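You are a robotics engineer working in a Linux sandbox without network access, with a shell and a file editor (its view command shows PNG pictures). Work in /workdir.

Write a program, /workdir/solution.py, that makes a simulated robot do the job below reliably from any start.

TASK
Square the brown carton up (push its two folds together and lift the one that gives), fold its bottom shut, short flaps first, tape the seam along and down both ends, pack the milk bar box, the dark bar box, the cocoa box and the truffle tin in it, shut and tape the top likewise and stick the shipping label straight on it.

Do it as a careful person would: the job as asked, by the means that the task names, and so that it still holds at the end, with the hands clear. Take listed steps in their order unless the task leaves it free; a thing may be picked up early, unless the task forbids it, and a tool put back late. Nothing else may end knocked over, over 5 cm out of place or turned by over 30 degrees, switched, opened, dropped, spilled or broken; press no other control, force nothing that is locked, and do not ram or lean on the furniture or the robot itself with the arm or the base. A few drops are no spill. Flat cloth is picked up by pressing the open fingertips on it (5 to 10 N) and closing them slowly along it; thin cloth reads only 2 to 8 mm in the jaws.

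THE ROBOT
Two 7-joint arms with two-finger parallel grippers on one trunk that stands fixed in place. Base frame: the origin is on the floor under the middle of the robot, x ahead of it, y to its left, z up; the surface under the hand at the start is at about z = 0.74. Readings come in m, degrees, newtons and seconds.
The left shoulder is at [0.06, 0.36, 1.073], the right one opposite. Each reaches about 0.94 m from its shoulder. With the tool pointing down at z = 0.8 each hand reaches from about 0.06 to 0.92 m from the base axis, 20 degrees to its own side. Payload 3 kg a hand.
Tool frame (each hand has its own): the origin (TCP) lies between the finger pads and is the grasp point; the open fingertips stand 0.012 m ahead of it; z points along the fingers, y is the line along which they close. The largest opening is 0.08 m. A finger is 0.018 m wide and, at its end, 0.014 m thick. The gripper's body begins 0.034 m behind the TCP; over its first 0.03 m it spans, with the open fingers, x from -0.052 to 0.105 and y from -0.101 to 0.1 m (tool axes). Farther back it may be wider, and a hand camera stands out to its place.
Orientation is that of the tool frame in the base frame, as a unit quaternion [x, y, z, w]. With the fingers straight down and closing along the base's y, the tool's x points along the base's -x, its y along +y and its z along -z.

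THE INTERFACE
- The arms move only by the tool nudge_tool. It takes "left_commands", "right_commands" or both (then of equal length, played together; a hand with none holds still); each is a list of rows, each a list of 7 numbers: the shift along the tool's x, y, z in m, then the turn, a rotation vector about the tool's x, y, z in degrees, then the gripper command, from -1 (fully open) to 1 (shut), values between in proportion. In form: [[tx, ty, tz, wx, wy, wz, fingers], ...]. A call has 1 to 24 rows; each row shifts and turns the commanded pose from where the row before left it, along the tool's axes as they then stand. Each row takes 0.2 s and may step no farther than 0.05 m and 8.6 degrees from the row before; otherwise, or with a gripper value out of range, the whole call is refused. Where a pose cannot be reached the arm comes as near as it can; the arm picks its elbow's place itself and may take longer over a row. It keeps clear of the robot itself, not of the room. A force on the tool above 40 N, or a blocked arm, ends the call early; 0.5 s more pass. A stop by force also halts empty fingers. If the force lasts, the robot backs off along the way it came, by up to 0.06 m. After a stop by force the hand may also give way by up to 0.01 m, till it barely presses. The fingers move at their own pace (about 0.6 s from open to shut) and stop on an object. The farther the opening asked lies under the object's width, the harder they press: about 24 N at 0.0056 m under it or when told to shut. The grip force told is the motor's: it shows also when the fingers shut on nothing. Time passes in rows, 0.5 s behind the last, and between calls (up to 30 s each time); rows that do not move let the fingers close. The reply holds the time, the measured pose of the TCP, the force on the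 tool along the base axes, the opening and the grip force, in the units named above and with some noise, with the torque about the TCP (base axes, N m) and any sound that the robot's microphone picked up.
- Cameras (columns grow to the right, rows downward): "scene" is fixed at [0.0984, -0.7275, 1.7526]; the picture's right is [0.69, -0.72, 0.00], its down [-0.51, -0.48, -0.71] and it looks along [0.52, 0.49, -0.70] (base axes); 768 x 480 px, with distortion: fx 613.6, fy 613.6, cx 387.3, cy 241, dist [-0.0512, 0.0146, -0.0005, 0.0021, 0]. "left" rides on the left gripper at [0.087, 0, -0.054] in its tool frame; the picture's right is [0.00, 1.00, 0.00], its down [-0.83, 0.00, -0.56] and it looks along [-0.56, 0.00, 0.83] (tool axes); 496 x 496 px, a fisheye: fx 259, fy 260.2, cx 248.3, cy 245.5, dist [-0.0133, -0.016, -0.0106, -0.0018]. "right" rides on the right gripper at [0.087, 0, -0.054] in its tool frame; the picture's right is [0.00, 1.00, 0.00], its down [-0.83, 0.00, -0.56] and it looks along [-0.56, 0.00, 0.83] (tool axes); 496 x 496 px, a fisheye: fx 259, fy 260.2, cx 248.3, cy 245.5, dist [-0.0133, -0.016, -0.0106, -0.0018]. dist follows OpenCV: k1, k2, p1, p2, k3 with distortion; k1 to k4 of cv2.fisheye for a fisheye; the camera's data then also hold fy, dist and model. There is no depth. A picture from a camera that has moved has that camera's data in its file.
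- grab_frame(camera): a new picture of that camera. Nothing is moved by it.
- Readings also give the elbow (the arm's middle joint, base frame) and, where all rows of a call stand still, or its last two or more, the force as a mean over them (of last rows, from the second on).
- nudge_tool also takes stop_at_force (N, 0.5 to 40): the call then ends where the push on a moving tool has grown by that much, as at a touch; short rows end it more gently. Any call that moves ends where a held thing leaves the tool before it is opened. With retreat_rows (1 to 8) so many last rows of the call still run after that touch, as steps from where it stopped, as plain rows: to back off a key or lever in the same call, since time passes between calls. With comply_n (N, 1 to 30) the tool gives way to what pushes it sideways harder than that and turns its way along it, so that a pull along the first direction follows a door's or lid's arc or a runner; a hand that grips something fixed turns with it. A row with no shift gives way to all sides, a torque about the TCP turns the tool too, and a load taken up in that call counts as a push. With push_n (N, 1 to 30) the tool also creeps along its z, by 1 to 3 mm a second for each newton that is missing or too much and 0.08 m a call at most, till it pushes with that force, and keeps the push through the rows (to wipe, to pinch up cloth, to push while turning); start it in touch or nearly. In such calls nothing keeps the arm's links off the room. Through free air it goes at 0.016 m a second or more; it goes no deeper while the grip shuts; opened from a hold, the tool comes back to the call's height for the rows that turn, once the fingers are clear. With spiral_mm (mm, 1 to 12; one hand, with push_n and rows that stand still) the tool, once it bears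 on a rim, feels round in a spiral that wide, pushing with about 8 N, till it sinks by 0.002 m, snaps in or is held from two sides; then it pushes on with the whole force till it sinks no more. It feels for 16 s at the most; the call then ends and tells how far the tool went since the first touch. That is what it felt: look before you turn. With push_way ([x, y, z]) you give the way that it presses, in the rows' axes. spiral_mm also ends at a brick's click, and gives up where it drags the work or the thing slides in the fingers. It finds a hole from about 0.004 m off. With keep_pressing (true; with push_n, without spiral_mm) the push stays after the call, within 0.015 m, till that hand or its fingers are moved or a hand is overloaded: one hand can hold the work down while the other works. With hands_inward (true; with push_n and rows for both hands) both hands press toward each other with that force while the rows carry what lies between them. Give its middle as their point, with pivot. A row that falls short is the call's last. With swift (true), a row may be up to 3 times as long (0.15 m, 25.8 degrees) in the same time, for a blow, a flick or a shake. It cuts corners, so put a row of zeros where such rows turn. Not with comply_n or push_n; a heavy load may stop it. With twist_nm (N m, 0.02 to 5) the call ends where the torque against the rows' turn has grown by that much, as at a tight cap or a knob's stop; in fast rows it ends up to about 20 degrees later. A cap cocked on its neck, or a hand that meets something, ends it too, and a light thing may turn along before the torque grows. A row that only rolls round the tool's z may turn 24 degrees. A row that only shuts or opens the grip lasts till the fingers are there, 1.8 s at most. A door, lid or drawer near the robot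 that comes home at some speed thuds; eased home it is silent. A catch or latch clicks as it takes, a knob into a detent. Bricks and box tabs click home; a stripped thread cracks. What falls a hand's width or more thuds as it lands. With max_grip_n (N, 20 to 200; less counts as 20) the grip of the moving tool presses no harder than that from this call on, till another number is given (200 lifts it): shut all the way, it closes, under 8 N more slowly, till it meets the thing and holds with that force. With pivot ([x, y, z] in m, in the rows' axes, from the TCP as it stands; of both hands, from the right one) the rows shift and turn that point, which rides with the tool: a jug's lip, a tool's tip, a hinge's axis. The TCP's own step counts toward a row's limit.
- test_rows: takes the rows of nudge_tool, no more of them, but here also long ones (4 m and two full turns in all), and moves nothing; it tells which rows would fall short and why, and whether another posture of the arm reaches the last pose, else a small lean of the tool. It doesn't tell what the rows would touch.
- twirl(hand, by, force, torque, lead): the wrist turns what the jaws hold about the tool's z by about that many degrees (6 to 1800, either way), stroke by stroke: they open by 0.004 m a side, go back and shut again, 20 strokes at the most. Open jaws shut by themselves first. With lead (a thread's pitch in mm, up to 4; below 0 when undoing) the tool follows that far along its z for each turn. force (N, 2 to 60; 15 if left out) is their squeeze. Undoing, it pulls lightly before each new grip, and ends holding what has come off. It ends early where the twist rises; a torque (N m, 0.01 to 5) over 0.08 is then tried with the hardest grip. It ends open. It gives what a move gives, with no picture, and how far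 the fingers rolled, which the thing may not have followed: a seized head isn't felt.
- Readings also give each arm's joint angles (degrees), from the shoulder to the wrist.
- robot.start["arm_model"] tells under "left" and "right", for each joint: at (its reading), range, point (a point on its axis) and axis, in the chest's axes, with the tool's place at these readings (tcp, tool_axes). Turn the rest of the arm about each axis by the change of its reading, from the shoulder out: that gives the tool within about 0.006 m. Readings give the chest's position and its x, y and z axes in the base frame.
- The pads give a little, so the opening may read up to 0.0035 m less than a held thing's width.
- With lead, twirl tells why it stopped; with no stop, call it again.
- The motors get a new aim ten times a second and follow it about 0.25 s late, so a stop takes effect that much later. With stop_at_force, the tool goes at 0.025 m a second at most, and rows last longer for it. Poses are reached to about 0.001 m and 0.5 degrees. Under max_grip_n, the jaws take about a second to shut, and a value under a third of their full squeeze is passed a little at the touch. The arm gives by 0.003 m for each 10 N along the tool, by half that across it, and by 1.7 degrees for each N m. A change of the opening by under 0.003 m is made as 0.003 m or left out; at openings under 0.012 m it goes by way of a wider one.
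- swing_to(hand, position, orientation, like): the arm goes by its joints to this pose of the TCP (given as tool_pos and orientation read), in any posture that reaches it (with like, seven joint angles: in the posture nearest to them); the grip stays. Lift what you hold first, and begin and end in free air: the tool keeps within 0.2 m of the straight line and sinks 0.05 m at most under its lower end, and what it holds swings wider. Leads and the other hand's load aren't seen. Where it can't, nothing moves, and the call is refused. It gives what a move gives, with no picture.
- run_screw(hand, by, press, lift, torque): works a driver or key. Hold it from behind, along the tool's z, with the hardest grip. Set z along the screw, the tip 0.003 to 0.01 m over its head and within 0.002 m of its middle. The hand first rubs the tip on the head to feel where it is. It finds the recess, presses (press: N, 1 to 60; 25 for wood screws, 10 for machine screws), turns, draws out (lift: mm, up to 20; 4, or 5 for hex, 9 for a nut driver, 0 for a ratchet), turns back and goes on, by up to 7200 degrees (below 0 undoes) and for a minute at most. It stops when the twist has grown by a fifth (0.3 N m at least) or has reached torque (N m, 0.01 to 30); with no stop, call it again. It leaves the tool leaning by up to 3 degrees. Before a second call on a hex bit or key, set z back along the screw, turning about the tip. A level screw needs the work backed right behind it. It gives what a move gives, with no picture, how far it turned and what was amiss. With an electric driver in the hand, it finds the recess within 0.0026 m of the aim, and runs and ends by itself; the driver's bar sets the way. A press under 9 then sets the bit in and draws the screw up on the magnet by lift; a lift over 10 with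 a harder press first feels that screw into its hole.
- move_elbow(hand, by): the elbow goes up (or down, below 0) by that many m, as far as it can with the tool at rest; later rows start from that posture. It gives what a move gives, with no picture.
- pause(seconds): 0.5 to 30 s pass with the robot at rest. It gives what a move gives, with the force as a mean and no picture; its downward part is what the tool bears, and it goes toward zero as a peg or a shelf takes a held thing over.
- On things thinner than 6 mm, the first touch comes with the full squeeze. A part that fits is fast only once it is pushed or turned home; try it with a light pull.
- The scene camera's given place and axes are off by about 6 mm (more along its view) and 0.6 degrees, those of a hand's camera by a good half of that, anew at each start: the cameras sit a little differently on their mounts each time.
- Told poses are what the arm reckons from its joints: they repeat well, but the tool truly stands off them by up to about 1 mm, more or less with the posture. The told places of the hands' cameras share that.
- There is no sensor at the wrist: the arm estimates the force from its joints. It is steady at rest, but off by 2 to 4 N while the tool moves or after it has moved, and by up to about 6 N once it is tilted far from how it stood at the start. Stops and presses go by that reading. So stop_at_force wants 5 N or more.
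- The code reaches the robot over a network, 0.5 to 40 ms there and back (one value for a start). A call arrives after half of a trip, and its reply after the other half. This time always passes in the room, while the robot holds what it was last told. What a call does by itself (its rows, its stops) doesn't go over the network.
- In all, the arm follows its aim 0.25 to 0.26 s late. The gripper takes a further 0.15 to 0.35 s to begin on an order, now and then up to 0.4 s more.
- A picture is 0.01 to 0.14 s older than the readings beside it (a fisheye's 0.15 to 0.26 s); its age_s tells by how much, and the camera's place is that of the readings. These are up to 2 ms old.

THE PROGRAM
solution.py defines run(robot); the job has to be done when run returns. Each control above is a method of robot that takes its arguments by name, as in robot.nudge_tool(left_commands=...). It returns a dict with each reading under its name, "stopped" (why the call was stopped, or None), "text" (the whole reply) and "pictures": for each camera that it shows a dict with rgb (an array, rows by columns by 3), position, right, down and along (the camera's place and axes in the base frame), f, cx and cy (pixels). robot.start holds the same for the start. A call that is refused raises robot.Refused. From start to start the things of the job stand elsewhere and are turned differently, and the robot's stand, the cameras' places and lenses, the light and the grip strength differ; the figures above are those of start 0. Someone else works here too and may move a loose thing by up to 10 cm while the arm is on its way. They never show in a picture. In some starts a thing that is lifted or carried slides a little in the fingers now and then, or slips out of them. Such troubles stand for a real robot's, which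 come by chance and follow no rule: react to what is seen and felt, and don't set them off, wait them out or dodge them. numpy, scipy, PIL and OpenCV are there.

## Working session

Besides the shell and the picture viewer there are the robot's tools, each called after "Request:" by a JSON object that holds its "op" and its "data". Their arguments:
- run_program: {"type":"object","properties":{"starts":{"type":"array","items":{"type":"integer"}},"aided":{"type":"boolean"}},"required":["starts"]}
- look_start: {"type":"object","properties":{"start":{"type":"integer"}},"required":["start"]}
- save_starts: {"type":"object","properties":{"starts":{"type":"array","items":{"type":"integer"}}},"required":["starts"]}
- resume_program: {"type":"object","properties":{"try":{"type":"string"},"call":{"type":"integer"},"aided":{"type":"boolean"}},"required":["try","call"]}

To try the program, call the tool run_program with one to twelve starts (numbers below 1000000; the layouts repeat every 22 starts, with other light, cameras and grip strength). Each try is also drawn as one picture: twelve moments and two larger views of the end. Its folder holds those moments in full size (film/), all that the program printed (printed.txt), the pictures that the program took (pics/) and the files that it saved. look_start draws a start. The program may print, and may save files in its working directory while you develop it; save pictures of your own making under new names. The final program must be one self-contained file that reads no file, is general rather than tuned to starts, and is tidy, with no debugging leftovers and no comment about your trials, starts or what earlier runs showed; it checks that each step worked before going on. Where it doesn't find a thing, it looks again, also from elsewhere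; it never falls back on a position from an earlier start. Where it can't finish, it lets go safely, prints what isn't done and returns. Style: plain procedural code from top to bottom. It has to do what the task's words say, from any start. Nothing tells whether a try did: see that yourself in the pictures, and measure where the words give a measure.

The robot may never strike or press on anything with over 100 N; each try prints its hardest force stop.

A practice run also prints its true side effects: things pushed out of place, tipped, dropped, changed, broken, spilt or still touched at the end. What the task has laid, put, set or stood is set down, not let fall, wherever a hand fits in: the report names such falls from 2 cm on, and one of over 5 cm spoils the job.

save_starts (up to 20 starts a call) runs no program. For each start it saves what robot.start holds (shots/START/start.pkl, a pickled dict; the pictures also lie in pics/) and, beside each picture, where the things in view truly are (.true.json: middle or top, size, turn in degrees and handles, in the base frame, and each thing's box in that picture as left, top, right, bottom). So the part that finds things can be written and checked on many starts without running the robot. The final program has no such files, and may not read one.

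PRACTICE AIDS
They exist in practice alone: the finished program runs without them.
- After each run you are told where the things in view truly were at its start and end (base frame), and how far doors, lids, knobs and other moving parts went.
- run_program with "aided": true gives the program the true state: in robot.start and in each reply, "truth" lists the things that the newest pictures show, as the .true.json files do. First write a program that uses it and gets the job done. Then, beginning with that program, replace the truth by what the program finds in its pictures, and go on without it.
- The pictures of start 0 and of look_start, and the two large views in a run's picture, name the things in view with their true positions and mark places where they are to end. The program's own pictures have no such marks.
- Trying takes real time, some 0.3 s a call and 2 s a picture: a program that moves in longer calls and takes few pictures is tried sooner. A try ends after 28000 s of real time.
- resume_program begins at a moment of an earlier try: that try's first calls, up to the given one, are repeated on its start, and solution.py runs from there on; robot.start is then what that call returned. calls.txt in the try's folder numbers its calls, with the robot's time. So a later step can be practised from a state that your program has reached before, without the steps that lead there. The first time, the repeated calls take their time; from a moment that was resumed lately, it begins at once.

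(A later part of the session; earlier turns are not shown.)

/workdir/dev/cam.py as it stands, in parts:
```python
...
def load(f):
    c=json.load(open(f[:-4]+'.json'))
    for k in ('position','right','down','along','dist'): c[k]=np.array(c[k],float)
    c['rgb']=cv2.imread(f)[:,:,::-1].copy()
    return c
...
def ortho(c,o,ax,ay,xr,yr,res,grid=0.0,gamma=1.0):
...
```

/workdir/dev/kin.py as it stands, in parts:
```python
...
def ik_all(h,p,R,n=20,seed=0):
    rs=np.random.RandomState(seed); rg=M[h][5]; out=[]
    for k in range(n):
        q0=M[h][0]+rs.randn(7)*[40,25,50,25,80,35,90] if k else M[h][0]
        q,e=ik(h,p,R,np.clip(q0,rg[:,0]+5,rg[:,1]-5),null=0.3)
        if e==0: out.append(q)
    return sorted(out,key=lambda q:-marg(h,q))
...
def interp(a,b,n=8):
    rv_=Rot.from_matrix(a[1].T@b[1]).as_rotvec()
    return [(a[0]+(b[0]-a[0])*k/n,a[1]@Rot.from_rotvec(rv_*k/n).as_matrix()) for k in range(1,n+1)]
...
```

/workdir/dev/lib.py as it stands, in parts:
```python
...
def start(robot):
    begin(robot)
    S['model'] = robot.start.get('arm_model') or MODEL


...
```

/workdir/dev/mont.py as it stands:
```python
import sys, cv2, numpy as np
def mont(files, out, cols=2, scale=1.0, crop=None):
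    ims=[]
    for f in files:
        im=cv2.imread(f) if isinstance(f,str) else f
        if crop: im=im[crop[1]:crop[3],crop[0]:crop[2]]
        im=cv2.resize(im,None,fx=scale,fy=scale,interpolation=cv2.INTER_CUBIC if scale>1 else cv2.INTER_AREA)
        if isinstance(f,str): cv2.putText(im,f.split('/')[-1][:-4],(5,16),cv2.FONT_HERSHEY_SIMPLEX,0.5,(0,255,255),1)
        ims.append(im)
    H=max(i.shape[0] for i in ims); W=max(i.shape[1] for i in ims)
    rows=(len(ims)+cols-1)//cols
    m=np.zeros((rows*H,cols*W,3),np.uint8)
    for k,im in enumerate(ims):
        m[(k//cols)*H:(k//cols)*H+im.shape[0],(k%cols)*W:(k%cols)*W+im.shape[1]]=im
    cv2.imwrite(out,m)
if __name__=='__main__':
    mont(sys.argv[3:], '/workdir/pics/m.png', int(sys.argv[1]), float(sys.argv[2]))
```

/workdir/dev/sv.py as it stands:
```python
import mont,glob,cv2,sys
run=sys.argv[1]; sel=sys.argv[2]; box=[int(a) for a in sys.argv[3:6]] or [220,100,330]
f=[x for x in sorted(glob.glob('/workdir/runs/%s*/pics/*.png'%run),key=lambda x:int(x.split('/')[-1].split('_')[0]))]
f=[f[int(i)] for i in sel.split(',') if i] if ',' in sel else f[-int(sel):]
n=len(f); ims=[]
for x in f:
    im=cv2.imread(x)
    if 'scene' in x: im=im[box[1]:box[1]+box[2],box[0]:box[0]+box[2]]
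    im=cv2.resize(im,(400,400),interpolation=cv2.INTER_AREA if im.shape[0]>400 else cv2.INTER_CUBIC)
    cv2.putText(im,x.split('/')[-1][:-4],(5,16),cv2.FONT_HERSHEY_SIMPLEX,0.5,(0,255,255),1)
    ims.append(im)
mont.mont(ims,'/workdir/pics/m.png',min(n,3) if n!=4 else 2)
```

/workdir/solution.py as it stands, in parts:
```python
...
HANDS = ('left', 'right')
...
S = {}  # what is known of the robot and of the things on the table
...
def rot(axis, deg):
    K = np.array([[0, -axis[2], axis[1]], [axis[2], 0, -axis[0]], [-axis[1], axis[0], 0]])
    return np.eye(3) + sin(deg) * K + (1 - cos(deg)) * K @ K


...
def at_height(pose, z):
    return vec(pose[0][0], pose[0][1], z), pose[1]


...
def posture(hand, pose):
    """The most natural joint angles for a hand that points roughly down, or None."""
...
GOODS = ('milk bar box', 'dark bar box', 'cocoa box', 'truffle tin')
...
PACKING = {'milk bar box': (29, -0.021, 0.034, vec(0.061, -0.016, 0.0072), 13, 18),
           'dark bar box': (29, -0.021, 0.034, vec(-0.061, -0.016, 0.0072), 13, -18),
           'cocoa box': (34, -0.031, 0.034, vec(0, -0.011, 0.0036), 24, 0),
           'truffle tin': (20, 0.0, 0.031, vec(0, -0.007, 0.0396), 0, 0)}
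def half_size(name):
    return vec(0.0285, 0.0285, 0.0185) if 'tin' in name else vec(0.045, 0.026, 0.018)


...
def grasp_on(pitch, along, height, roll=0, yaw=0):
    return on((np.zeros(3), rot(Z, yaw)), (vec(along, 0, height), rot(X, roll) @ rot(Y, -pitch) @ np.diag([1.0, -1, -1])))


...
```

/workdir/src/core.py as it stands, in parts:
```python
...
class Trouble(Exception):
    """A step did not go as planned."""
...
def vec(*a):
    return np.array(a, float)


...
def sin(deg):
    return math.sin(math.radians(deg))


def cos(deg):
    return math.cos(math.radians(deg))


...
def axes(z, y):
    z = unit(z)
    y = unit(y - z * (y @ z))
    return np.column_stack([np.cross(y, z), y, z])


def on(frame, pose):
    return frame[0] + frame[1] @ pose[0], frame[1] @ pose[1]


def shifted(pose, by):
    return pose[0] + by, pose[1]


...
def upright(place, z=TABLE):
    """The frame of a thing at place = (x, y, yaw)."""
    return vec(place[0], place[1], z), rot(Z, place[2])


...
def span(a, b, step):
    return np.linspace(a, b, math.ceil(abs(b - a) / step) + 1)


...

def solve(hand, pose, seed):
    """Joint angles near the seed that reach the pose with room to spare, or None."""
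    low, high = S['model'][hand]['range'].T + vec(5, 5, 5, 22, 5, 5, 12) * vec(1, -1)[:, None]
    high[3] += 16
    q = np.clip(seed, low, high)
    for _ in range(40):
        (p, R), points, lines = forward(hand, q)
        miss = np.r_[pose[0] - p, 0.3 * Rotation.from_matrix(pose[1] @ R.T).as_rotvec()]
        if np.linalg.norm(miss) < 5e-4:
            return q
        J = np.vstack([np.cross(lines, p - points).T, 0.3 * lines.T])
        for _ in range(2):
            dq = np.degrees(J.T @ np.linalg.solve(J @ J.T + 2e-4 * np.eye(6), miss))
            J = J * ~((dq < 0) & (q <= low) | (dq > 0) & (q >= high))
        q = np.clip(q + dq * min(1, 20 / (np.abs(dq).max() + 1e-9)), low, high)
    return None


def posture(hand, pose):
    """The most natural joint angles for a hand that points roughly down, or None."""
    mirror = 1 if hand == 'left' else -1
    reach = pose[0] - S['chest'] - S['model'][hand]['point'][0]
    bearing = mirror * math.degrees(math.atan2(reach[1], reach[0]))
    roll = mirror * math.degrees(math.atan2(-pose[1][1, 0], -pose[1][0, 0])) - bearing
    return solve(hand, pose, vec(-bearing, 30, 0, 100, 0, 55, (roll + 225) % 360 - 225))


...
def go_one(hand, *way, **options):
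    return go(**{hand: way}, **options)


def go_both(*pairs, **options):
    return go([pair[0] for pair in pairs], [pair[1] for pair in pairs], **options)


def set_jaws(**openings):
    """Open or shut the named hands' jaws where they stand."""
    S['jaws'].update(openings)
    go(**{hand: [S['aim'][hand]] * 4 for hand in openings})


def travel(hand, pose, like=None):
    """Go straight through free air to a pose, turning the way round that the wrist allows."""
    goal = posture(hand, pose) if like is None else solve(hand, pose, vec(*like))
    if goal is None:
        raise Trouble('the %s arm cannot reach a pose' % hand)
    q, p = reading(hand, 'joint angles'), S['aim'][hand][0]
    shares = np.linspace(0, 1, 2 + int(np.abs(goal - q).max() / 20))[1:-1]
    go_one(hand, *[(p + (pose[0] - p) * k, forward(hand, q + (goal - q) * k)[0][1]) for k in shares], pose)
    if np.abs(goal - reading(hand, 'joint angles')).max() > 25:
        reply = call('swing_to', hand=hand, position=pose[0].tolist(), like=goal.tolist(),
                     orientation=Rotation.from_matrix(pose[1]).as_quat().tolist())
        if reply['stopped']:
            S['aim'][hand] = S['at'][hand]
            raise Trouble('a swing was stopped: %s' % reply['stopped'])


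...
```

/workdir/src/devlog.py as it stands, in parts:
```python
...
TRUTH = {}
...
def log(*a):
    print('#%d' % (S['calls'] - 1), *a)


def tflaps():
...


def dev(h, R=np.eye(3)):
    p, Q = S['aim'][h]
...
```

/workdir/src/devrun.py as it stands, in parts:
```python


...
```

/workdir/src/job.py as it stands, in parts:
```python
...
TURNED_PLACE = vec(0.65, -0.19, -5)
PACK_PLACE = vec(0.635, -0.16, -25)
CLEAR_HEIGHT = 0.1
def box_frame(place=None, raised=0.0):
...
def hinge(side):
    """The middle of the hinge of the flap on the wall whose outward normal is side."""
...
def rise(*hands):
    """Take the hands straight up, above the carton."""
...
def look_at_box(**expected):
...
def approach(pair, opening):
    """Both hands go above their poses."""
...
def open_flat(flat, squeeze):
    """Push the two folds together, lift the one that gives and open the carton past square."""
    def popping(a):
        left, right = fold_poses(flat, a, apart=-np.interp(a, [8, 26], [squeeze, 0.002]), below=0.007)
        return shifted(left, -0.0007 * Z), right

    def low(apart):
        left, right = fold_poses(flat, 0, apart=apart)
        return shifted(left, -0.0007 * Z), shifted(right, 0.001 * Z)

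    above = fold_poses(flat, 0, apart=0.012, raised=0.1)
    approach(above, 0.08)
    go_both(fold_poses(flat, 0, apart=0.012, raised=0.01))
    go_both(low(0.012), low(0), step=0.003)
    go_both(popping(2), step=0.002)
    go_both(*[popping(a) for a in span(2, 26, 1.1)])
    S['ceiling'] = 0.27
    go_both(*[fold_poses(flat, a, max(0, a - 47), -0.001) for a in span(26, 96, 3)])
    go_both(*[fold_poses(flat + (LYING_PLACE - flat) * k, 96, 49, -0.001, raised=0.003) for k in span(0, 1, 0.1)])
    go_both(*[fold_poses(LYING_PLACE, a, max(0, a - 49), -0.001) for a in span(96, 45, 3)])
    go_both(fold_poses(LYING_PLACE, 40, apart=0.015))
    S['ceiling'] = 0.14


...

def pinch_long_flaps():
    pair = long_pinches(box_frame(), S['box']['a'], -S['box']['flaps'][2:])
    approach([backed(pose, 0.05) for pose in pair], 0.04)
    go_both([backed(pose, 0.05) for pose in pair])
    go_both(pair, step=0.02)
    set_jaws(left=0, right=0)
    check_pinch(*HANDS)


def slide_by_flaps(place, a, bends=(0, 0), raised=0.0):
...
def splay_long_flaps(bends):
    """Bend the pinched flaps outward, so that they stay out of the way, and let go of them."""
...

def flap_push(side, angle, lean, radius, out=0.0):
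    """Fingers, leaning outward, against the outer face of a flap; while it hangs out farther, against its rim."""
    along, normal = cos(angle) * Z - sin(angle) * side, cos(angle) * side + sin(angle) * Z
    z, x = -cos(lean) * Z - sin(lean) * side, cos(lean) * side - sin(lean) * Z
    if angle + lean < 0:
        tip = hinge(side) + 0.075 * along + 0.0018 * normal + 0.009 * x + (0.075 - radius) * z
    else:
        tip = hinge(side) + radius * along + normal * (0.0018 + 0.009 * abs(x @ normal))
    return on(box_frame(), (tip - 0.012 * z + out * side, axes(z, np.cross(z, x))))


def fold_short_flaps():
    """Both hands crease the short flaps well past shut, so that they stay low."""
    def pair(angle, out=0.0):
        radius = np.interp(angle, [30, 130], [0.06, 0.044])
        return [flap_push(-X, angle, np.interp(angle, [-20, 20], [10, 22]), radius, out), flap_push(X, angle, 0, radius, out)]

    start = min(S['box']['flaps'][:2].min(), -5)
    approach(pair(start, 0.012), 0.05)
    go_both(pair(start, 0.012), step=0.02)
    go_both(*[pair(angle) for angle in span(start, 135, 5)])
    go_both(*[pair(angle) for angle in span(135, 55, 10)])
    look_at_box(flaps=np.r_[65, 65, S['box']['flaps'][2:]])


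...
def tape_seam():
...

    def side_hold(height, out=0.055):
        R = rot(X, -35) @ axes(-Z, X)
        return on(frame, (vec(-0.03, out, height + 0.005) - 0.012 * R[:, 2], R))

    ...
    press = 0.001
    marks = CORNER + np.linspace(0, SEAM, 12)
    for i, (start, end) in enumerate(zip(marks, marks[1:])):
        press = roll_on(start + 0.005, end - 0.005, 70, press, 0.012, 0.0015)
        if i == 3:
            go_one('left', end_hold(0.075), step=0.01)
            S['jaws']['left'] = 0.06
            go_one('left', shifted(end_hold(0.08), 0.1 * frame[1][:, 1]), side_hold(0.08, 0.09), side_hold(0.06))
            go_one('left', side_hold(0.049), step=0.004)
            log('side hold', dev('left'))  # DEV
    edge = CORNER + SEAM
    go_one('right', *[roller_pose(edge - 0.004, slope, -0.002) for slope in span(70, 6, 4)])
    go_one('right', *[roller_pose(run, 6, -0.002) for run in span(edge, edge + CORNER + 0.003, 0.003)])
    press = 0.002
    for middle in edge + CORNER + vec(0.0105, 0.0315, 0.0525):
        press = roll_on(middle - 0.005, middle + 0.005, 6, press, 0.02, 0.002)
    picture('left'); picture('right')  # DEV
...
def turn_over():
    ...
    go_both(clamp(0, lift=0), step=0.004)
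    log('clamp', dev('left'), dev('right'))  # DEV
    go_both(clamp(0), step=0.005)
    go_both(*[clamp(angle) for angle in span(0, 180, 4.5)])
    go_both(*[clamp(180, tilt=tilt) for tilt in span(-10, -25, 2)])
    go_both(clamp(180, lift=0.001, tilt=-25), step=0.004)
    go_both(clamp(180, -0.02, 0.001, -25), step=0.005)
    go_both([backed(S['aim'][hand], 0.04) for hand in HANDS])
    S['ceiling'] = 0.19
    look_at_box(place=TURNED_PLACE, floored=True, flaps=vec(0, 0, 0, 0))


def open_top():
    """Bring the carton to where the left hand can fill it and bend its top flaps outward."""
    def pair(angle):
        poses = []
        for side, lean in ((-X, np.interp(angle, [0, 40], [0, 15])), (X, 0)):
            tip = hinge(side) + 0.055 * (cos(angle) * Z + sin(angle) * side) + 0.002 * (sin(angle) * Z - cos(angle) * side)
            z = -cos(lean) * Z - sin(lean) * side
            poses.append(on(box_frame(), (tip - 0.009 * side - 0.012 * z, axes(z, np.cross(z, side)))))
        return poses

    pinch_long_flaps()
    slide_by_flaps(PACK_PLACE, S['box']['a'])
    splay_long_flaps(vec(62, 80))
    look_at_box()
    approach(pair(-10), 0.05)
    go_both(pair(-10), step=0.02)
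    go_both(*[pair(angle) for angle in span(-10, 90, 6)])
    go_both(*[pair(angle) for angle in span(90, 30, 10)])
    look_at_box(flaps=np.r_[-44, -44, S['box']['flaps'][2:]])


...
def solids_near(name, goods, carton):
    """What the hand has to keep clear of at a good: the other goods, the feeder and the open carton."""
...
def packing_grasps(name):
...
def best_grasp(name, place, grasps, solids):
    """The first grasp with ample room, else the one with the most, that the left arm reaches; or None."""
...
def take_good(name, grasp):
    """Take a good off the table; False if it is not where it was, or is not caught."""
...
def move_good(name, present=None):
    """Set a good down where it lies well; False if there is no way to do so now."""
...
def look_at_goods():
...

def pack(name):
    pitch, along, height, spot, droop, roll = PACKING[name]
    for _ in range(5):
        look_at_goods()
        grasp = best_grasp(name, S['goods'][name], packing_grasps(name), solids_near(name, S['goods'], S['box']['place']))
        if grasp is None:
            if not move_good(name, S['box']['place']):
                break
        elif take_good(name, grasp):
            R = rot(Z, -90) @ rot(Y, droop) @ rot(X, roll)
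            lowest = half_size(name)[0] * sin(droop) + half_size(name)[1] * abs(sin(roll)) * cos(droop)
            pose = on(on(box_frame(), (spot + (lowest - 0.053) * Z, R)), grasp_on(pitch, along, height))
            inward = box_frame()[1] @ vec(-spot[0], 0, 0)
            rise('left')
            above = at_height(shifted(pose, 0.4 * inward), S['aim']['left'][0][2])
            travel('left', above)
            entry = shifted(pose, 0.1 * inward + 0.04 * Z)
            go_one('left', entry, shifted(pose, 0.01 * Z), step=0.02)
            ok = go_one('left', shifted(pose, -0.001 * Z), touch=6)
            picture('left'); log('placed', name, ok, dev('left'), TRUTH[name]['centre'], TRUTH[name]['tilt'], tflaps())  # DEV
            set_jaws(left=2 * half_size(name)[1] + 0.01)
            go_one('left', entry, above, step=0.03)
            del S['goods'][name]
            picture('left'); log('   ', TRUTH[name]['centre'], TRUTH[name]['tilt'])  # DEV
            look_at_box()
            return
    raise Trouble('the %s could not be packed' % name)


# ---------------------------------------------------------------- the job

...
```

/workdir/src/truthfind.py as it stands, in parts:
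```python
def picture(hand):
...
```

View /workdir/runs/049_start3/film.png

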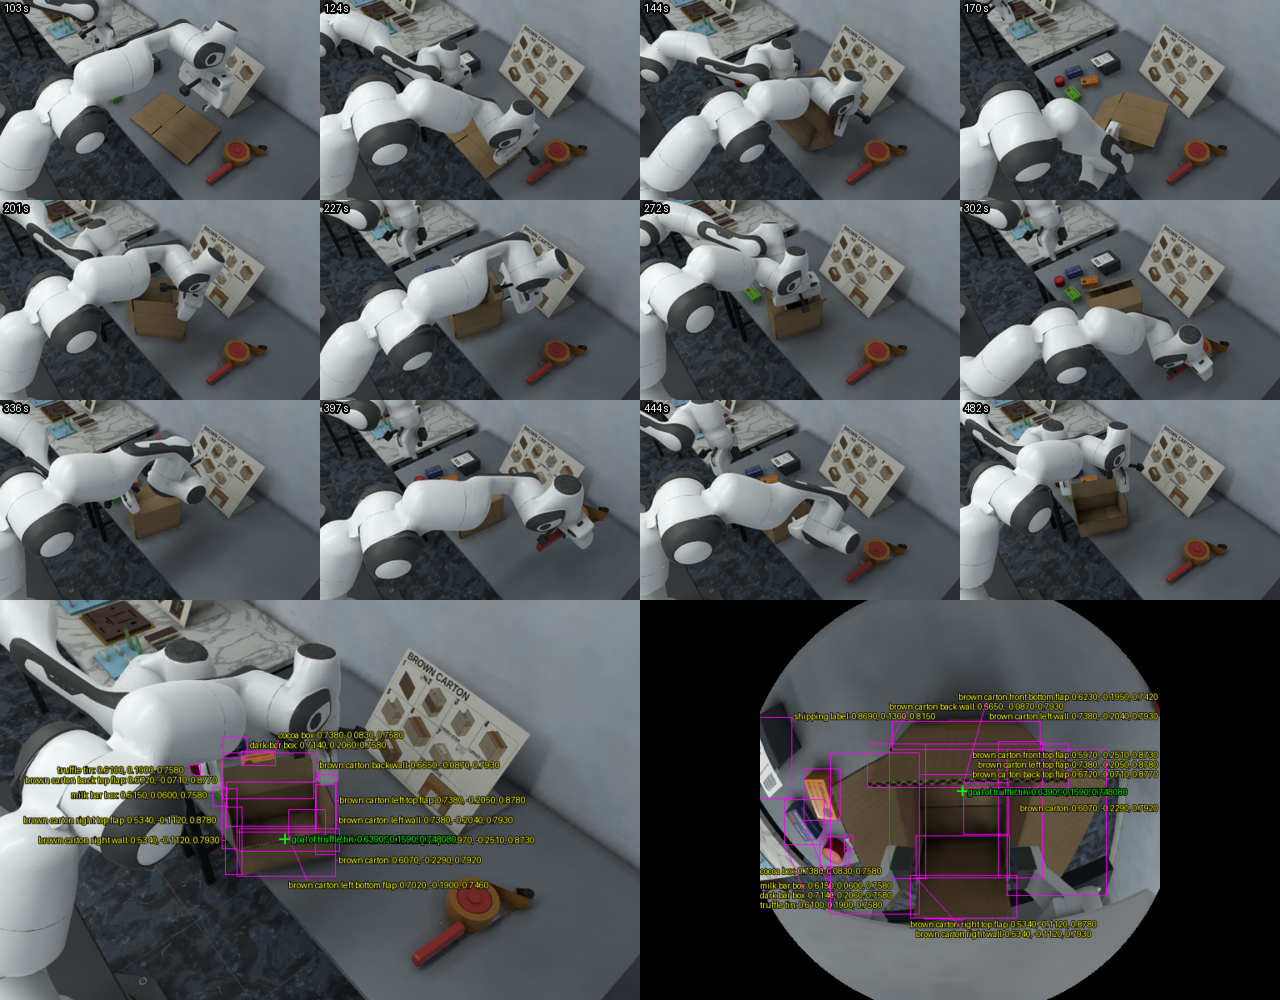

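```bash
cd /workdir; ls runs/049_start3/pics/*.png | xargs -n1 basename | tr '\n' ' '; cd dev; python3 sv.py 049 3,4,6,7,8,9
```

```text
173_right.png 190_left.png 191_right.png 194_right.png 208_right.png 209_scene.png 241_left.png 242_right.png 265_left.png 266_right.png 283_left.png 284_right.png 300_left.png 301_right.png 304_scene.png 305_left.png 306_right.png 
```

View /workdir/pics/m.png

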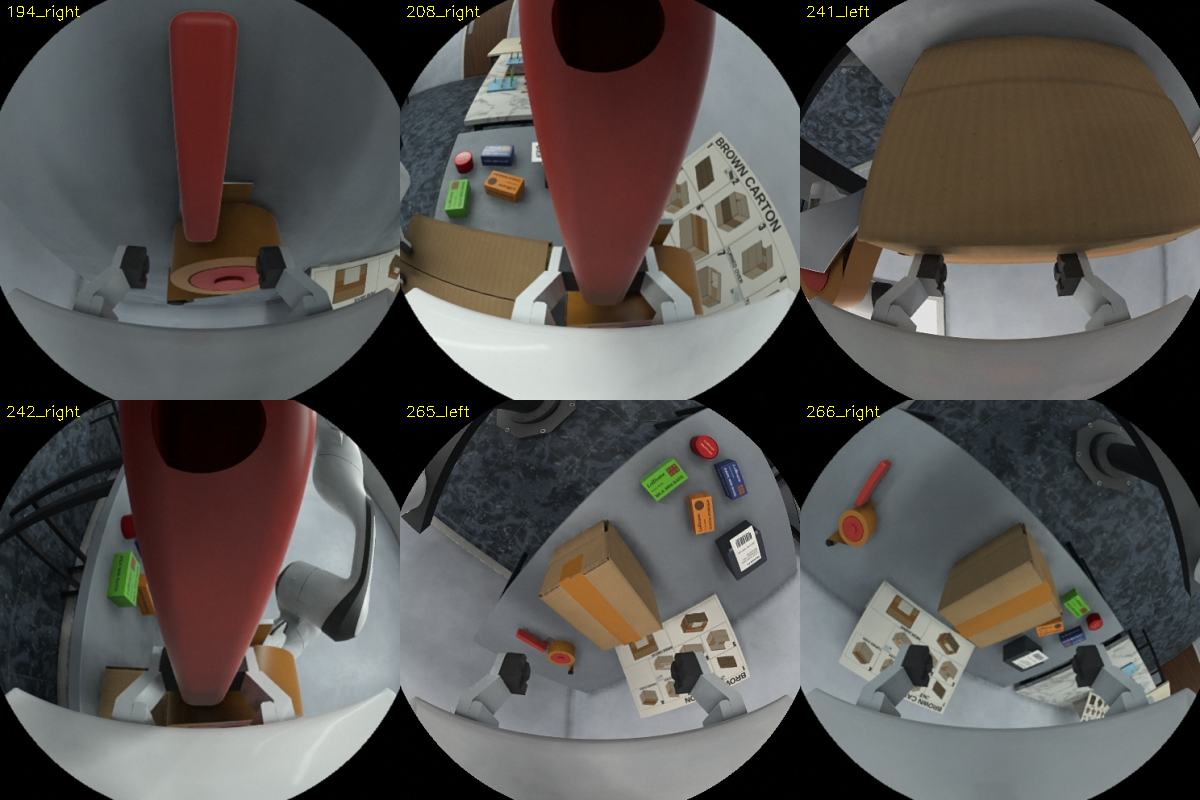

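```bash
cd /workdir/dev; cat > /tmp/t2.py <<'E'
import sys; sys.path.insert(0,'/workdir/dev')
import cam,mont,numpy as np,math
ims=[]
c0=np.array([0.697,-0.196,0.866]); p=math.radians(-11); u=np.array([math.cos(p),math.sin(p),0]); v=np.array([-u[1],u[0],0]); Z=np.array([0,0,1.])
for f in ('265_left','266_right'):
    c=cam.load('/workdir/runs/049_start3/pics/%s.png'%f)
    ims.append(cam.ortho(c,c0-u*0.1136,-v,Z,(-0.1,0.1),(-0.13,0.07),0.0005,0.02))
    ims.append(cam.ortho(c,c0+Z*0.053,u,v,(-0.15,0.15),(-0.15,0.15),0.00075,0.05))
mont.mont(ims,'/workdir/pics/m.png',2)
E
python3 /tmp/t2.py
```

```text
(no output)
```

View /workdir/pics/m.png

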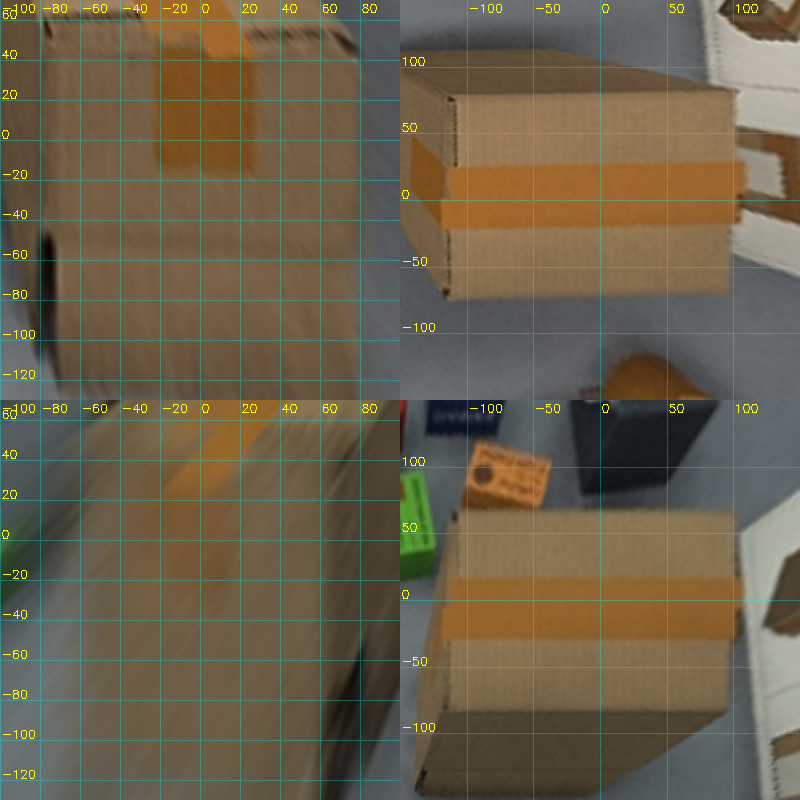

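```bash
cd /workdir; python3 - <<'E'
s=open('src/job.py').read()
a=s.index("def flap_push("); b=s.index("def fold_short_flaps")
s=s[:a]+'''def flap_push(side, angle, lean, radius, out=0.0, face=1):
    """Fingers, leaning outward, against a flap's outer (1) or inner (-1) face, or its rim where that comes first."""
    along, normal = cos(angle) * Z - sin(angle) * side, face * (cos(angle) * side + sin(angle) * Z)
    z, x = -cos(lean) * Z - sin(lean) * side, cos(lean) * side - sin(lean) * Z
    if face * (angle + lean) < 0:
        tip = hinge(side) + 0.075 * along + 0.0018 * normal + face * 0.009 * x + (0.075 - radius) * z
    else:
        tip = hinge(side) + radius * along + normal * (0.0018 + 0.009 * abs(x @ normal))
    return on(box_frame(), (tip - 0.012 * z + face * out * side, axes(z, np.cross(z, x))))


'''+s[b:]
a=s.index("    def pair(angle):\n        poses = []"); b=s.index("    pinch_long_flaps()\n    slide_by_flaps(PACK")
s=s[:a]+'''    def pair(angle, out=0.0):
        return [flap_push(side, angle, lean, 0.055, out, -1) for side, lean in ((-X, 22), (X, 0))]

'''+s[b:]
s=s.replace('''    splay_long_flaps(vec(62, 80))
    look_at_box()
    approach(pair(-10), 0.05)
    go_both(pair(-10), step=0.02)
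    go_both(*[pair(angle) for angle in span(-10, 90, 6)])
    go_both(*[pair(angle) for angle in span(90, 30, 10)])
''','''    splay_long_flaps(vec(62, 80))
    look_at_box()
    approach(pair(0, 0.012), 0.05)
    go_both(pair(0, 0.012), step=0.02)
    go_both(*[pair(angle) for angle in span(0, -90, 6)])
    go_both(*[pair(angle) for angle in span(-90, -30, 10)])
''')
s=s.replace("def side_hold(height, out=0.055)","def side_hold(height, out=0.05)").replace("side_hold(0.049), step=0.004","side_hold(0.043), step=0.004")
open('src/job.py','w').write(s)
E
python3 src/mk.py truth 99 049 9
```

```text
resume 049_start3 call 240
```

Request:
{"op": "resume_program", "data": {"try": "049_start3", "call": 240, "aided": true}}

```text
start 3: the program ran to its end; ended at 542 s after 61 calls; force stops 0; side effects: pk dark is still touched; picture: runs/050_start3/film.png
truly, at the start (base frame, m): brown carton middle [0.738, -0.21, 0.742], turned -83.0 degrees; milk bar box middle [0.61, 0.017, 0.758], turned 29.0 degrees; brown carton inside top [0.694, -0.216, 0.818], turned -83.0 degrees; dark bar box middle [0.746, -0.005, 0.758], turned 20.0 degrees; cocoa box middle [0.723, 0.105, 0.758], turned -116.0 degrees; truffle tin middle [0.61, 0.19, 0.758], turned 12.0 degrees; shipping label middle [0.869, 0.136, 0.815], turned -94.0 degrees; brown carton left bottom flap middle [0.649, -0.186, 0.748], turned to 0.0 degrees (shut 90.0, open 0.0); brown carton front bottom flap middle [0.65, -0.222, 0.742], turned to 0.0 degrees (shut 90.0, open 0.0); brown carton left wall middle [0.734, -0.176, 0.748], turned to 2.0 degrees (shut 90.0, open 0.0); brown carton back bottom flap middle [0.669, -0.37, 0.751], turned to 0.0 degrees (shut 90.0, open 0.0);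 brown carton back wall middle [0.757, -0.359, 0.751], turned to 178.0 degrees (shut 90.0, open 0.0); brown carton right bottom flap middle [0.677, -0.405, 0.744], turned to -0.0 degrees (shut 90.0, open 0.0); brown carton left top flap middle [0.818, -0.165, 0.748], turned to 0.0 degrees (shut 90.0, open 0.0); brown carton right wall middle [0.762, -0.394, 0.744], turned to 2.0 degrees (shut 90.0, open 0.0); brown carton front top flap middle [0.826, -0.199, 0.742], turned to 0.0 degrees (shut 90.0, open 0.0)
truly, at the end (base frame, m): brown carton middle [0.605, -0.232, 0.792], turned 151.0 degrees; milk bar box middle [0.679, -0.208, 0.765], turned 61.0 degrees; brown carton inside top [0.642, -0.165, 0.748], turned 151.0 degrees; dark bar box middle [0.713, 0.206, 0.944], turned -10.0 degrees; cocoa box middle [0.738, 0.083, 0.758], turned 154.0 degrees; truffle tin middle [0.61, 0.19, 0.758], turned 12.0 degrees; shipping label middle [0.869, 0.136, 0.815], turned -94.0 degrees; brown carton front top flap middle [0.593, -0.253, 0.873], turned to -37.8 degrees (shut 90.0, open 0.0); label feeder middle [0.895, 0.134, 0.777], turned -94.0 degrees; brown carton back top flap middle [0.682, -0.079, 0.877], turned to -28.0 degrees (shut 90.0, open 0.0); brown carton right top flap middle [0.517, -0.098, 0.867], turned to -43.3 degrees (shut 90.0, open 0.0); brown carton back wall middle [0.673, -0.095, 0.793], turned to 92.5 degrees (shut 90.0, open 0.0); brown carton left top flap middle [0.759, -0.228, 0.868], turned to -41.0 degrees (shut 90.0, open 0.0); brown carton right wall middle [0.541, -0.109, 0.793], turned to 87.5 degrees (shut 90.0, open 0.0); brown carton left wall middle [0.737, -0.217, 0.793], turned to 87.5 degrees (shut 90.0, open 0.0); brown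 carton right bottom flap middle [0.575, -0.126, 0.746], turned to 89.7 degrees (shut 90.0, open 0.0)
truly, parts that move: brown carton left bottom flap turns from 90 (shut) to 0 (open) degrees: 0 at the start, 0 to 93.9 on the way, 89.7 at the end; brown carton front bottom flap turns from 90 (shut) to 0 (open) degrees: 0 at the start, -29 to 90.2 on the way, 89.9 at the end; brown carton left wall turns from 90 (shut) to 0 (open) degrees: 2 at the start, 2 to 89.3 on the way, 87.5 at the end; brown carton back bottom flap turns from 90 (shut) to 0 (open) degrees: 0 at the start, -29 to 90.1 on the way, 89.9 at the end; brown carton back wall turns from 90 (shut) to 0 (open) degrees: 178 at the start, 90.7 to 178 on the way, 92.5 at the end; brown carton right bottom flap turns from 90 (shut) to 0 (open) degrees: -0 at the start, -0 to 93.8 on the way, 89.7 at the end; brown carton left top flap turns from 90 (shut) to 0 (open) degrees: 0 at the start, -83.8 to 0 on the way, -41 at the end; brown carton right wall turns from 90 (shut) to 0 (open) degrees: 2 at the start, 2 to 89.3 on the way, 87.5 at the end
#240 === step 9 open_top t=448
#256 carton [ 0.636 -0.158  0.792] 155.0 90 KB=90 KT=-28 FB=90 FT=-38 LT=-0 LW=88 RB=90 RT=0
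#267 carton [ 0.637 -0.165  0.792] 152.0 90 KT=-28 FB=90 FT=-38 LT=-41 LW=88 RB=90 RT=-44
#267 === step 10 <lambda> t=495
#280 placed milk bar box True dp[ 0.2 -0.8  1. ] dr[ 0.1 -0.3 -0.1] F[-1 -1  1] g51.8/33 [0.677, -0.209, 0.782] 22 KB=90 KT=-28 FB=90 FT=-38 LB=90 LT=-47 LW=88 RB=90
#283     [0.679, -0.208, 0.765] 0
#288 carton [ 0.639 -0.164  0.792] 151.0 90 KB=90 KT=-28 FB=90 FT=-38 LT=-41 LW=88 RB=90 RT=-43
#288 === step 11 <lambda> t=523
Traceback (most recent call last):
  File "solution.py", line 1019, in dev_run
    step()
    ~~~~^^
  File "solution.py", line 994, in <lambda>
    *[(lambda name=name: pack(name)) for name in GOODS], fold_short_flaps, bring_back, fold_long_flaps, tape_seam]
                         ~~~~^^^^^^
  File "solution.py", line 938, in pack
    travel('left', above)
    ~~~~~~^^^^^^^^^^^^^^^
  File "solution.py", line 204, in travel
    raise Trouble('the %s arm cannot reach a pose' % hand)
<run_path>.Trouble: the left arm cannot reach a pose

#301 KB=90 KT=-28 FB=90 FT=-38 LT=-41 LW=88 RB=90 RT=-43 [  15.1   17.3   -2.1  124.8   -5.2    9.2 -172. ] [ -3.7 -23.7   7.9 141.7  10.4  56.3 -46.6]
```

```bash
cd /workdir; cat > /tmp/pre.py <<'E'
import pickle,numpy as np,sys
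sys.path.insert(0,'/workdir/dev')
import kin
G={}; exec(open('/workdir/solution.py').read(),G); globals().update(G)
st=pickle.load(open('/workdir/shots/3/start.pkl','rb'))
S.update(chest=vec(*st['chest position']),model={h:{k:np.array(v) for k,v in st['arm_model'][h].items()} for h in HANDS})
E
cat > /tmp/t1.py <<'E'
exec(open('/tmp/pre.py').read())
S['model']['left']['range'][6,1]=170
for place in [(0.635,-0.16,-25),(0.635,-0.16,-35),(0.635,-0.16,-45),(0.645,-0.15,-35)]:
  S['box']={'place':vec(*place),'floored':True}
  print(place)
  for name in GOODS:
    pitch, along, height, spot, droop, roll = PACKING[name]
    R = rot(Z, -90) @ rot(Y, droop) @ rot(X, roll)
    lowest = half_size(name)[0] * sin(droop) + half_size(name)[1] * abs(sin(roll)) * cos(droop)
    pose = on(on(box_frame(), (spot + (lowest - 0.053) * Z, R)), grasp_on(pitch, along, height))
    f=lambda q: None if q is None else np.round(q).astype(int).tolist()
    print('  ',name,pose[0],f(posture('left',pose)),f(posture('left',at_height(pose,0.96))))
E
python3 /tmp/t1.py; grep -n "left_joint" runs/050_start3/printed.txt | head -3
```

```text
(0.635, -0.16, -25)
   milk bar box [ 0.68  -0.184  0.801] [35, 64, 8, 64, 11, 33, 88] [36, 49, 6, 68, 12, 45, 90]
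   dark bar box [ 0.588 -0.141  0.801] [34, 61, 7, 64, 15, 69, 103] [34, 48, 7, 62, 15, 82, 107]
   cocoa box [ 0.636 -0.157  0.806] [37, 60, 4, 65, 8, 53, 100] [38, 48, 3, 64, 8, 66, 102]
   truffle tin [ 0.632 -0.166  0.811] [34, 60, 9, 67, 16, 50, 93] [34, 47, 7, 67, 16, 62, 97]
(0.635, -0.16, -35)
   milk bar box [ 0.675 -0.191  0.801] [35, 66, 9, 60, 13, 38, 76] [35, 51, 7, 64, 14, 49, 80]
   dark bar box [ 0.592 -0.133  0.801] [35, 63, 6, 58, 12, 75, 95] [35, 52, 6, 55, 13, 88, 98]
   cocoa box [ 0.637 -0.157  0.806] [37, 62, 4, 62, 8, 56, 90] [38, 49, 3, 60, 8, 69, 92]
   truffle tin [ 0.631 -0.166  0.811] [34, 62, 8, 62, 15, 56, 84] [34, 50, 7, 62, 16, 69, 88]
(0.635, -0.16, -45)
   milk bar box [ 0.669 -0.198  0.801] [35, 68, 9, 56, 14, 44, 66] [35, 53, 7, 59, 15, 55, 70]
   dark bar box [ 0.597 -0.126  0.801] [36, 67, 5, 51, 10, 81, 87] [36, 56, 5, 46, 11, 95, 90]
   cocoa box [ 0.637 -0.158  0.806] [38, 63, 4, 58, 7, 60, 81] [38, 52, 3, 56, 8, 73, 83]
   truffle tin [ 0.63  -0.165  0.811] [34, 65, 8, 56, 15, 63, 76] [34, 53, 7, 54, 15, 75, 79]
(0.645, -0.15, -35)
   milk bar box [ 0.685 -0.181  0.801] [34, 66, 9, 59, 13, 39, 75] [34, 51, 7, 63, 14, 50, 79]
   dark bar box [ 0.602 -0.123  0.801] [34, 64, 6, 57, 12, 76, 94] [34, 53, 6, 54, 13, 89, 98]
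   cocoa box [ 0.647 -0.147  0.806] [36, 62, 4, 61, 8, 57, 89] [37, 50, 3, 59, 8, 70, 91]
   truffle tin [ 0.641 -0.156  0.811] [33, 62, 8, 61, 15, 57, 83] [33, 50, 7, 60, 16, 69, 87]
```

```bash
cd /workdir; python3 - <<'E'
s=open('src/job.py').read()
s=s.replace("PACK_PLACE = vec(0.635, -0.16, -25)","PACK_PLACE = vec(0.64, -0.163, -35)")
open('src/job.py','w').write(s)
s=open('src/core.py').read()
s=s.replace('''def solve(hand, pose, seed):
    """Joint angles near the seed that reach the pose with room to spare, or None."""
    low, high = S['model'][hand]['range'].T + vec(5, 5, 5, 22, 5, 5, 12) * vec(1, -1)[:, None]
    high[3] += 16
''','''def solve(hand, pose, seed, spare=1.0):
    """Joint angles near the seed that reach the pose with room to spare, or None."""
    low, high = S['model'][hand]['range'].T + spare * np.array([(5, 5, 5, 26, 5, 5, 12), (-5, -5, -5, -6, -5, -5, -12)])
''')
s=s.replace('''def posture(hand, pose):''','''def posture(hand, pose, spare=1.0):''').replace("(roll + 225) % 360 - 225))","(roll + 225) % 360 - 225), spare)")
s=s.replace("goal = posture(hand, pose) if like is None else solve(hand, pose, vec(*like))","goal = posture(hand, pose, 0.4) if like is None else solve(hand, pose, vec(*like), 0.4)")
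open('src/core.py','w').write(s)
E
python3 src/mk.py truth; python3 src/dry.py 3 2>&1 | grep  "LIMIT\|short \|Trouble"; python3 src/mk.py truth 99 049 9
```

```text
   #189 LIMIT right [-9, -14, 33, 170, 145, 74, -65]
    raise Trouble('the %s arm cannot reach a pose' % hand)
Trouble: the left arm cannot reach a pose
resume 049_start3 call 240
```

Request:
{"op": "resume_program", "data": {"try": "049_start3", "call": 240, "aided": true}}

```text
start 3: the program ran to its end; ended at 544 s after 61 calls; force stops 0; side effects: pk dark is still touched; picture: runs/051_start3/film.png
truly, at the start (base frame, m): brown carton middle [0.738, -0.21, 0.742], turned -83.0 degrees; milk bar box middle [0.61, 0.017, 0.758], turned 29.0 degrees; brown carton inside top [0.694, -0.216, 0.818], turned -83.0 degrees; dark bar box middle [0.746, -0.005, 0.758], turned 20.0 degrees; cocoa box middle [0.723, 0.105, 0.758], turned -116.0 degrees; truffle tin middle [0.61, 0.19, 0.758], turned 12.0 degrees; shipping label middle [0.869, 0.136, 0.815], turned -94.0 degrees; brown carton left bottom flap middle [0.649, -0.186, 0.748], turned to 0.0 degrees (shut 90.0, open 0.0); brown carton front bottom flap middle [0.65, -0.222, 0.742], turned to 0.0 degrees (shut 90.0, open 0.0); brown carton left wall middle [0.734, -0.176, 0.748], turned to 2.0 degrees (shut 90.0, open 0.0); brown carton back bottom flap middle [0.669, -0.37, 0.751], turned to 0.0 degrees (shut 90.0, open 0.0); brown carton back wall middle [0.757, -0.359, 0.751], turned to 178.0 degrees (shut 90.0, open 0.0); brown carton right bottom flap middle [0.677, -0.405, 0.744], turned to -0.0 degrees (shut 90.0, open 0.0); brown carton left top flap middle [0.818, -0.165, 0.748], turned to 0.0 degrees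 (shut 90.0, open 0.0); brown carton right wall middle [0.762, -0.394, 0.744], turned to 2.0 degrees (shut 90.0, open 0.0); brown carton front top flap middle [0.826, -0.199, 0.742], turned to 0.0 degrees (shut 90.0, open 0.0)
truly, at the end (base frame, m): brown carton middle [0.597, -0.228, 0.792], turned 142.0 degrees; milk bar box middle [0.675, -0.215, 0.765], turned 51.0 degrees; brown carton inside top [0.645, -0.167, 0.748], turned 142.0 degrees; dark bar box middle [0.714, 0.207, 0.944], turned -10.0 degrees; cocoa box middle [0.738, 0.083, 0.758], turned 154.0 degrees; truffle tin middle [0.61, 0.19, 0.758], turned 12.0 degrees; shipping label middle [0.869, 0.136, 0.815], turned -94.0 degrees; brown carton front top flap middle [0.582, -0.246, 0.873], turned to -37.7 degrees (shut 90.0, open 0.0); label feeder middle [0.895, 0.134, 0.777], turned -94.0 degrees; brown carton back top flap middle [0.698, -0.089, 0.877], turned to -27.8 degrees (shut 90.0, open 0.0); brown carton right top flap middle [0.533, -0.081, 0.867], turned to -43.6 degrees (shut 90.0, open 0.0); brown carton left top flap middle [0.75, -0.25, 0.868], turned to -41.3 degrees (shut 90.0, open 0.0); brown carton back wall middle [0.687, -0.103, 0.793], turned to 92.5 degrees (shut 90.0, open 0.0); brown carton right wall middle [0.554, -0.096, 0.793], turned to 87.5 degrees (shut 90.0, open 0.0); brown carton left wall middle [0.73, -0.235, 0.793], turned to 87.5 degrees (shut 90.0, open 0.0); brown carton right bottom flap middle [0.585, -0.118, 0.746], turned to 89.7 degrees (shut 90.0, open 0.0)
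truly, parts that move: brown carton left bottom flap turns from 90 (shut) to 0 (open) degrees: 0 at the start, 0 to 89.7 on the way, 89.7 at the end; brown carton front bottom flap turns from 90 (shut) to 0 (open) degrees: 0 at the start, 0 to 90 on the way, 89.9 at the end; brown carton left wall turns from 90 (shut) to 0 (open) degrees: 2 at the start, 2 to 87.5 on the way, 87.5 at the end; brown carton back bottom flap turns from 90 (shut) to 0 (open) degrees: 0 at the start, 0 to 89.9 on the way, 89.9 at the end; brown carton back wall turns from 90 (shut) to 0 (open) degrees: 178 at the start, 92.5 to 178 on the way, 92.5 at the end; brown carton right bottom flap turns from 90 (shut) to 0 (open) degrees: -0 at the start, -0 to 89.7 on the way, 89.7 at the end; brown carton left top flap turns from 90 (shut) to 0 (open) degrees: 0 at the start, -84.2 to 0 on the way, -41.3 at the end; brown carton right wall turns from 90 (shut) to 0 (open) degrees: 2 at the start, 2 to 87.5 on the way, 87.5 at the end
#240 === step 9 open_top t=448
#256 carton [ 0.641 -0.161  0.792] 145.0 90 KB=90 KT=-28 FB=90 FT=-38 LB=90 LT=-0 LW=88 RB=90 RT=0
#267 carton [ 0.64  -0.166  0.792] 142.0 90 KB=90 KT=-28 FB=90 FT=-38 LB=90 LT=-41 LW=88 RB=90 RT=-44
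#267 === step 10 <lambda> t=496
#280 placed milk bar box True dp[ 0.2 -0.4  0.8] dr[-0.2 -0.1  0.1] F[-1 -1  1] g51.8/33 [0.672, -0.215, 0.782] 22 KB=90 KT=-28 FB=90 FT=-38 LB=90 LT=-47 LW=88 RB=90
#283     [0.675, -0.215, 0.765] 0
#288 carton [ 0.642 -0.166  0.792] 142.0 90 KB=90 KT=-28 FB=90 FT=-38 LT=-41 LW=88 RB=90 RT=-44
#288 === step 11 <lambda> t=525
Traceback (most recent call last):
  File "solution.py", line 1018, in dev_run
    step()
    ~~~~^^
  File "solution.py", line 993, in <lambda>
    *[(lambda name=name: pack(name)) for name in GOODS], fold_short_flaps, bring_back, fold_long_flaps, tape_seam]
                         ~~~~^^^^^^
  File "solution.py", line 937, in pack
    travel('left', above)
    ~~~~~~^^^^^^^^^^^^^^^
  File "solution.py", line 203, in travel
    raise Trouble('the %s arm cannot reach a pose' % hand)
<run_path>.Trouble: the left arm cannot reach a pose

#301 KB=90 KT=-28 FT=-38 LT=-41 LW=88 RB=90 RT=-44 [  14.6   17.2   -1.7  124.6   -5.7    9.5 -171.6] [ -4.1 -23.1   8.  141.2  10.1  56.  -46.8]
```

```bash
cd /workdir; cat > /tmp/t1.py <<'E'
exec(open('/tmp/pre.py').read())
for place in [(0.642,-0.166,-38),(0.64,-0.163,-35)]:
  S['box']={'place':vec(*place),'floored':True}
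  print(place)
  for name in GOODS:
    pitch, along, height, spot, droop, roll = PACKING[name]
    R = rot(Z, -90) @ rot(Y, droop) @ rot(X, roll)
    lowest = half_size(name)[0] * sin(droop) + half_size(name)[1] * abs(sin(roll)) * cos(droop)
    pose = on(on(box_frame(), (spot + (lowest - 0.053) * Z, R)), grasp_on(pitch, along, height))
    inward = box_frame()[1] @ vec(-spot[0], 0, 0)
    above=at_height(shifted(pose, 0.4 * inward),0.96)
    f=lambda q: None if q is None else np.round(q).astype(int).tolist()
    print('  ',name,above[0],above[1][:,2],f(posture('left',pose)),f(posture('left',above)),[f(q) for q in kin.ik_all('left',*above,n=6)[:2]])
E
python3 /tmp/t1.py
```

```text
(0.642, -0.166, -38)
   milk bar box [ 0.661 -0.184  0.96 ] [ 0.037 -0.391 -0.92 ] [35, 69, 9, 53, 13, 42, 74] [35, 47, 7, 69, 15, 48, 76] [[46, 48, -9, 68, 30, 51, 69], [43, 47, -6, 69, 27, 50, 71]]
   dark bar box [ 0.62  -0.152  0.96 ] [-0.389 -0.058 -0.92 ] [35, 68, 6, 49, 11, 79, 93] None []
   cocoa box [ 0.644 -0.163  0.96 ] [-0.107 -0.137 -0.985] [38, 65, 4, 55, 7, 60, 88] [38, 53, 3, 53, 8, 73, 90] [[45, 54, -10, 53, 19, 74, 86], [44, 54, -9, 53, 18, 74, 86]]
   truffle tin [ 0.638 -0.172  0.96 ] [-0.211 -0.27  -0.94 ] [34, 66, 8, 55, 15, 61, 82] [34, 54, 7, 54, 15, 73, 86] [[48, 56, -20, 52, 38, 78, 79], [41, 54, -6, 53, 26, 75, 82]]
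(0.64, -0.163, -35)
   milk bar box [ 0.66 -0.18  0.96] [ 0.058 -0.389 -0.92 ] [35, 68, 9, 57, 13, 40, 77] [35, 46, 7, 72, 15, 46, 79] [[47, 47, -11, 71, 31, 49, 72], [45, 46, -7, 71, 28, 48, 73]]
   dark bar box [ 0.617 -0.15   0.96 ] [-0.385 -0.079 -0.92 ] [35, 65, 6, 54, 12, 76, 95] None []
   cocoa box [ 0.642 -0.16   0.96 ] [-0.1   -0.142 -0.985] [37, 63, 4, 58, 7, 58, 90] [38, 52, 3, 57, 8, 71, 92] [[46, 52, -11, 56, 20, 72, 88], [46, 52, -11, 56, 19, 72, 88]]
   truffle tin [ 0.636 -0.169  0.96 ] [-0.196 -0.28  -0.94 ] [34, 63, 8, 59, 15, 58, 85] [34, 52, 7, 58, 15, 70, 88] [[-117, -62, 128, 55, 65, 85, 74], [42, 52, -8, 57, 27, 72, 84]]
```

```bash
cd /workdir; python3 - <<'E'
s=open('src/job.py').read()
a=s.index("def pack(name):"); b=s.index("# ---------------------------------------------------------------- the job")
s=s[:a]+'''def packing_pose(name, raised):
    """The hand's pose with the good at its place in the carton; raised, it is nearer the middle and more upright."""
    pitch, along, height, spot, droop, roll = PACKING[name]
    lowest = half_size(name)[0] * sin(droop) + half_size(name)[1] * abs(sin(roll)) * cos(droop)
    spot = spot * vec(np.interp(raised, [0.01, 0.04, 0.15], [1, 0.9, 0.6]), 1, 1) + (lowest + raised - 0.053) * Z
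    R = rot(Z, -90) @ rot(Y, droop) @ rot(X, np.interp(raised, [0.04, 0.15], [roll, 0]))
    return on(on(box_frame(), (spot, R)), grasp_on(pitch, along, height))


def pack(name):
    for _ in range(5):
        look_at_goods()
        grasp = best_grasp(name, S['goods'][name], packing_grasps(name), solids_near(name, S['goods'], S['box']['place']))
        if grasp is None:
            if not move_good(name, S['box']['place']):
                break
        elif take_good(name, grasp):
            rise('left')
            above = at_height(packing_pose(name, 0.15), S['aim']['left'][0][2])
            travel('left', above)
            go_one('left', packing_pose(name, 0.04), packing_pose(name, 0.01), step=0.02)
            ok = go_one('left', packing_pose(name, -0.001), touch=6)
            picture('left'); log('placed', name, ok, dev('left'), TRUTH[name]['centre'], TRUTH[name]['tilt'], tflaps())  # DEV
            set_jaws(left=2 * half_size(name)[1] + 0.01)
            go_one('left', packing_pose(name, 0.04), above, step=0.03)
            del S['goods'][name]
            picture('left'); log('   ', TRUTH[name]['centre'], TRUTH[name]['tilt'])  # DEV
            look_at_box()
            return
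    raise Trouble('the %s could not be packed' % name)


'''+s[b:]
s=s.replace("S['ceiling'] = 0.19","S['ceiling'] = 0.2")
open('src/job.py','w').write(s)
E
python3 src/mk.py truth; python3 src/dry.py 3 2>&1 | grep  "LIMIT\|short \|Trouble"; python3 src/mk.py truth 99 051 11
```

```text
   #189 LIMIT right [-9, -14, 33, 170, 145, 74, -65]
    raise Trouble('the %s arm cannot reach a pose' % hand)
Trouble: the left arm cannot reach a pose
resume 051_start3 call 288
```

```bash
cd /workdir; python3 src/mk.py truth; python3 src/dry.py 3 2>&1 | tail -22
```

```text
#193   roll 0.322 press 0.0020 dp[-0.  0. -0.] dr[ 0. -0.  0.] F[0 0 0] g3.2/0 False
#203 cut 58.0 heard: ripheard: ripheard: ripheard: ripheard: ripheard: ripheard: ripheard: rip
#219 === step 8 turn_over t=304
#223 clamp dp[-0. -0. -0.] dr[0. 0. 0.] F[0 0 0] g80.0/0 dp[ 0.  0. -0.] dr[ 0. -0.  0.] F[0 0 0] g80.0/0
#235 === step 9 open_top t=352
#261 === step 10 <lambda> t=399
Traceback (most recent call last):
  File "solution.py", line 1021, in dev_run
    step()
    ~~~~^^
  File "solution.py", line 996, in <lambda>
    *[(lambda name=name: pack(name)) for name in GOODS], fold_short_flaps, bring_back, fold_long_flaps, tape_seam]
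                         ~~~~^^^^^^
  File "solution.py", line 941, in pack
    travel('left', above)
    ~~~~~~^^^^^^^^^^^^^^^
  File "solution.py", line 203, in travel
    raise Trouble('the %s arm cannot reach a pose' % hand)
Trouble: the left arm cannot reach a pose

#272  [27.972 31.943 -9.057 87.484 26.291 82.372 39.889] [ -3.559 -23.516   7.915 142.154  10.201  55.525 -46.506]
cpu 1.7396910190582275
```

```bash
cd /workdir; sed -i 's/np.interp(raised, \[0.04, 0.15\], \[roll, 0\])/np.interp(raised, [0.04, 0.15], [roll, max(roll, 3)])/' src/job.py; python3 src/mk.py truth; python3 src/dry.py 3 2>&1 | grep  "LIMIT\|short \|Trouble"; python3 src/mk.py truth 99 051 11
```

```text
   #189 LIMIT right [-9, -14, 33, 170, 145, 74, -65]
resume 051_start3 call 288
```

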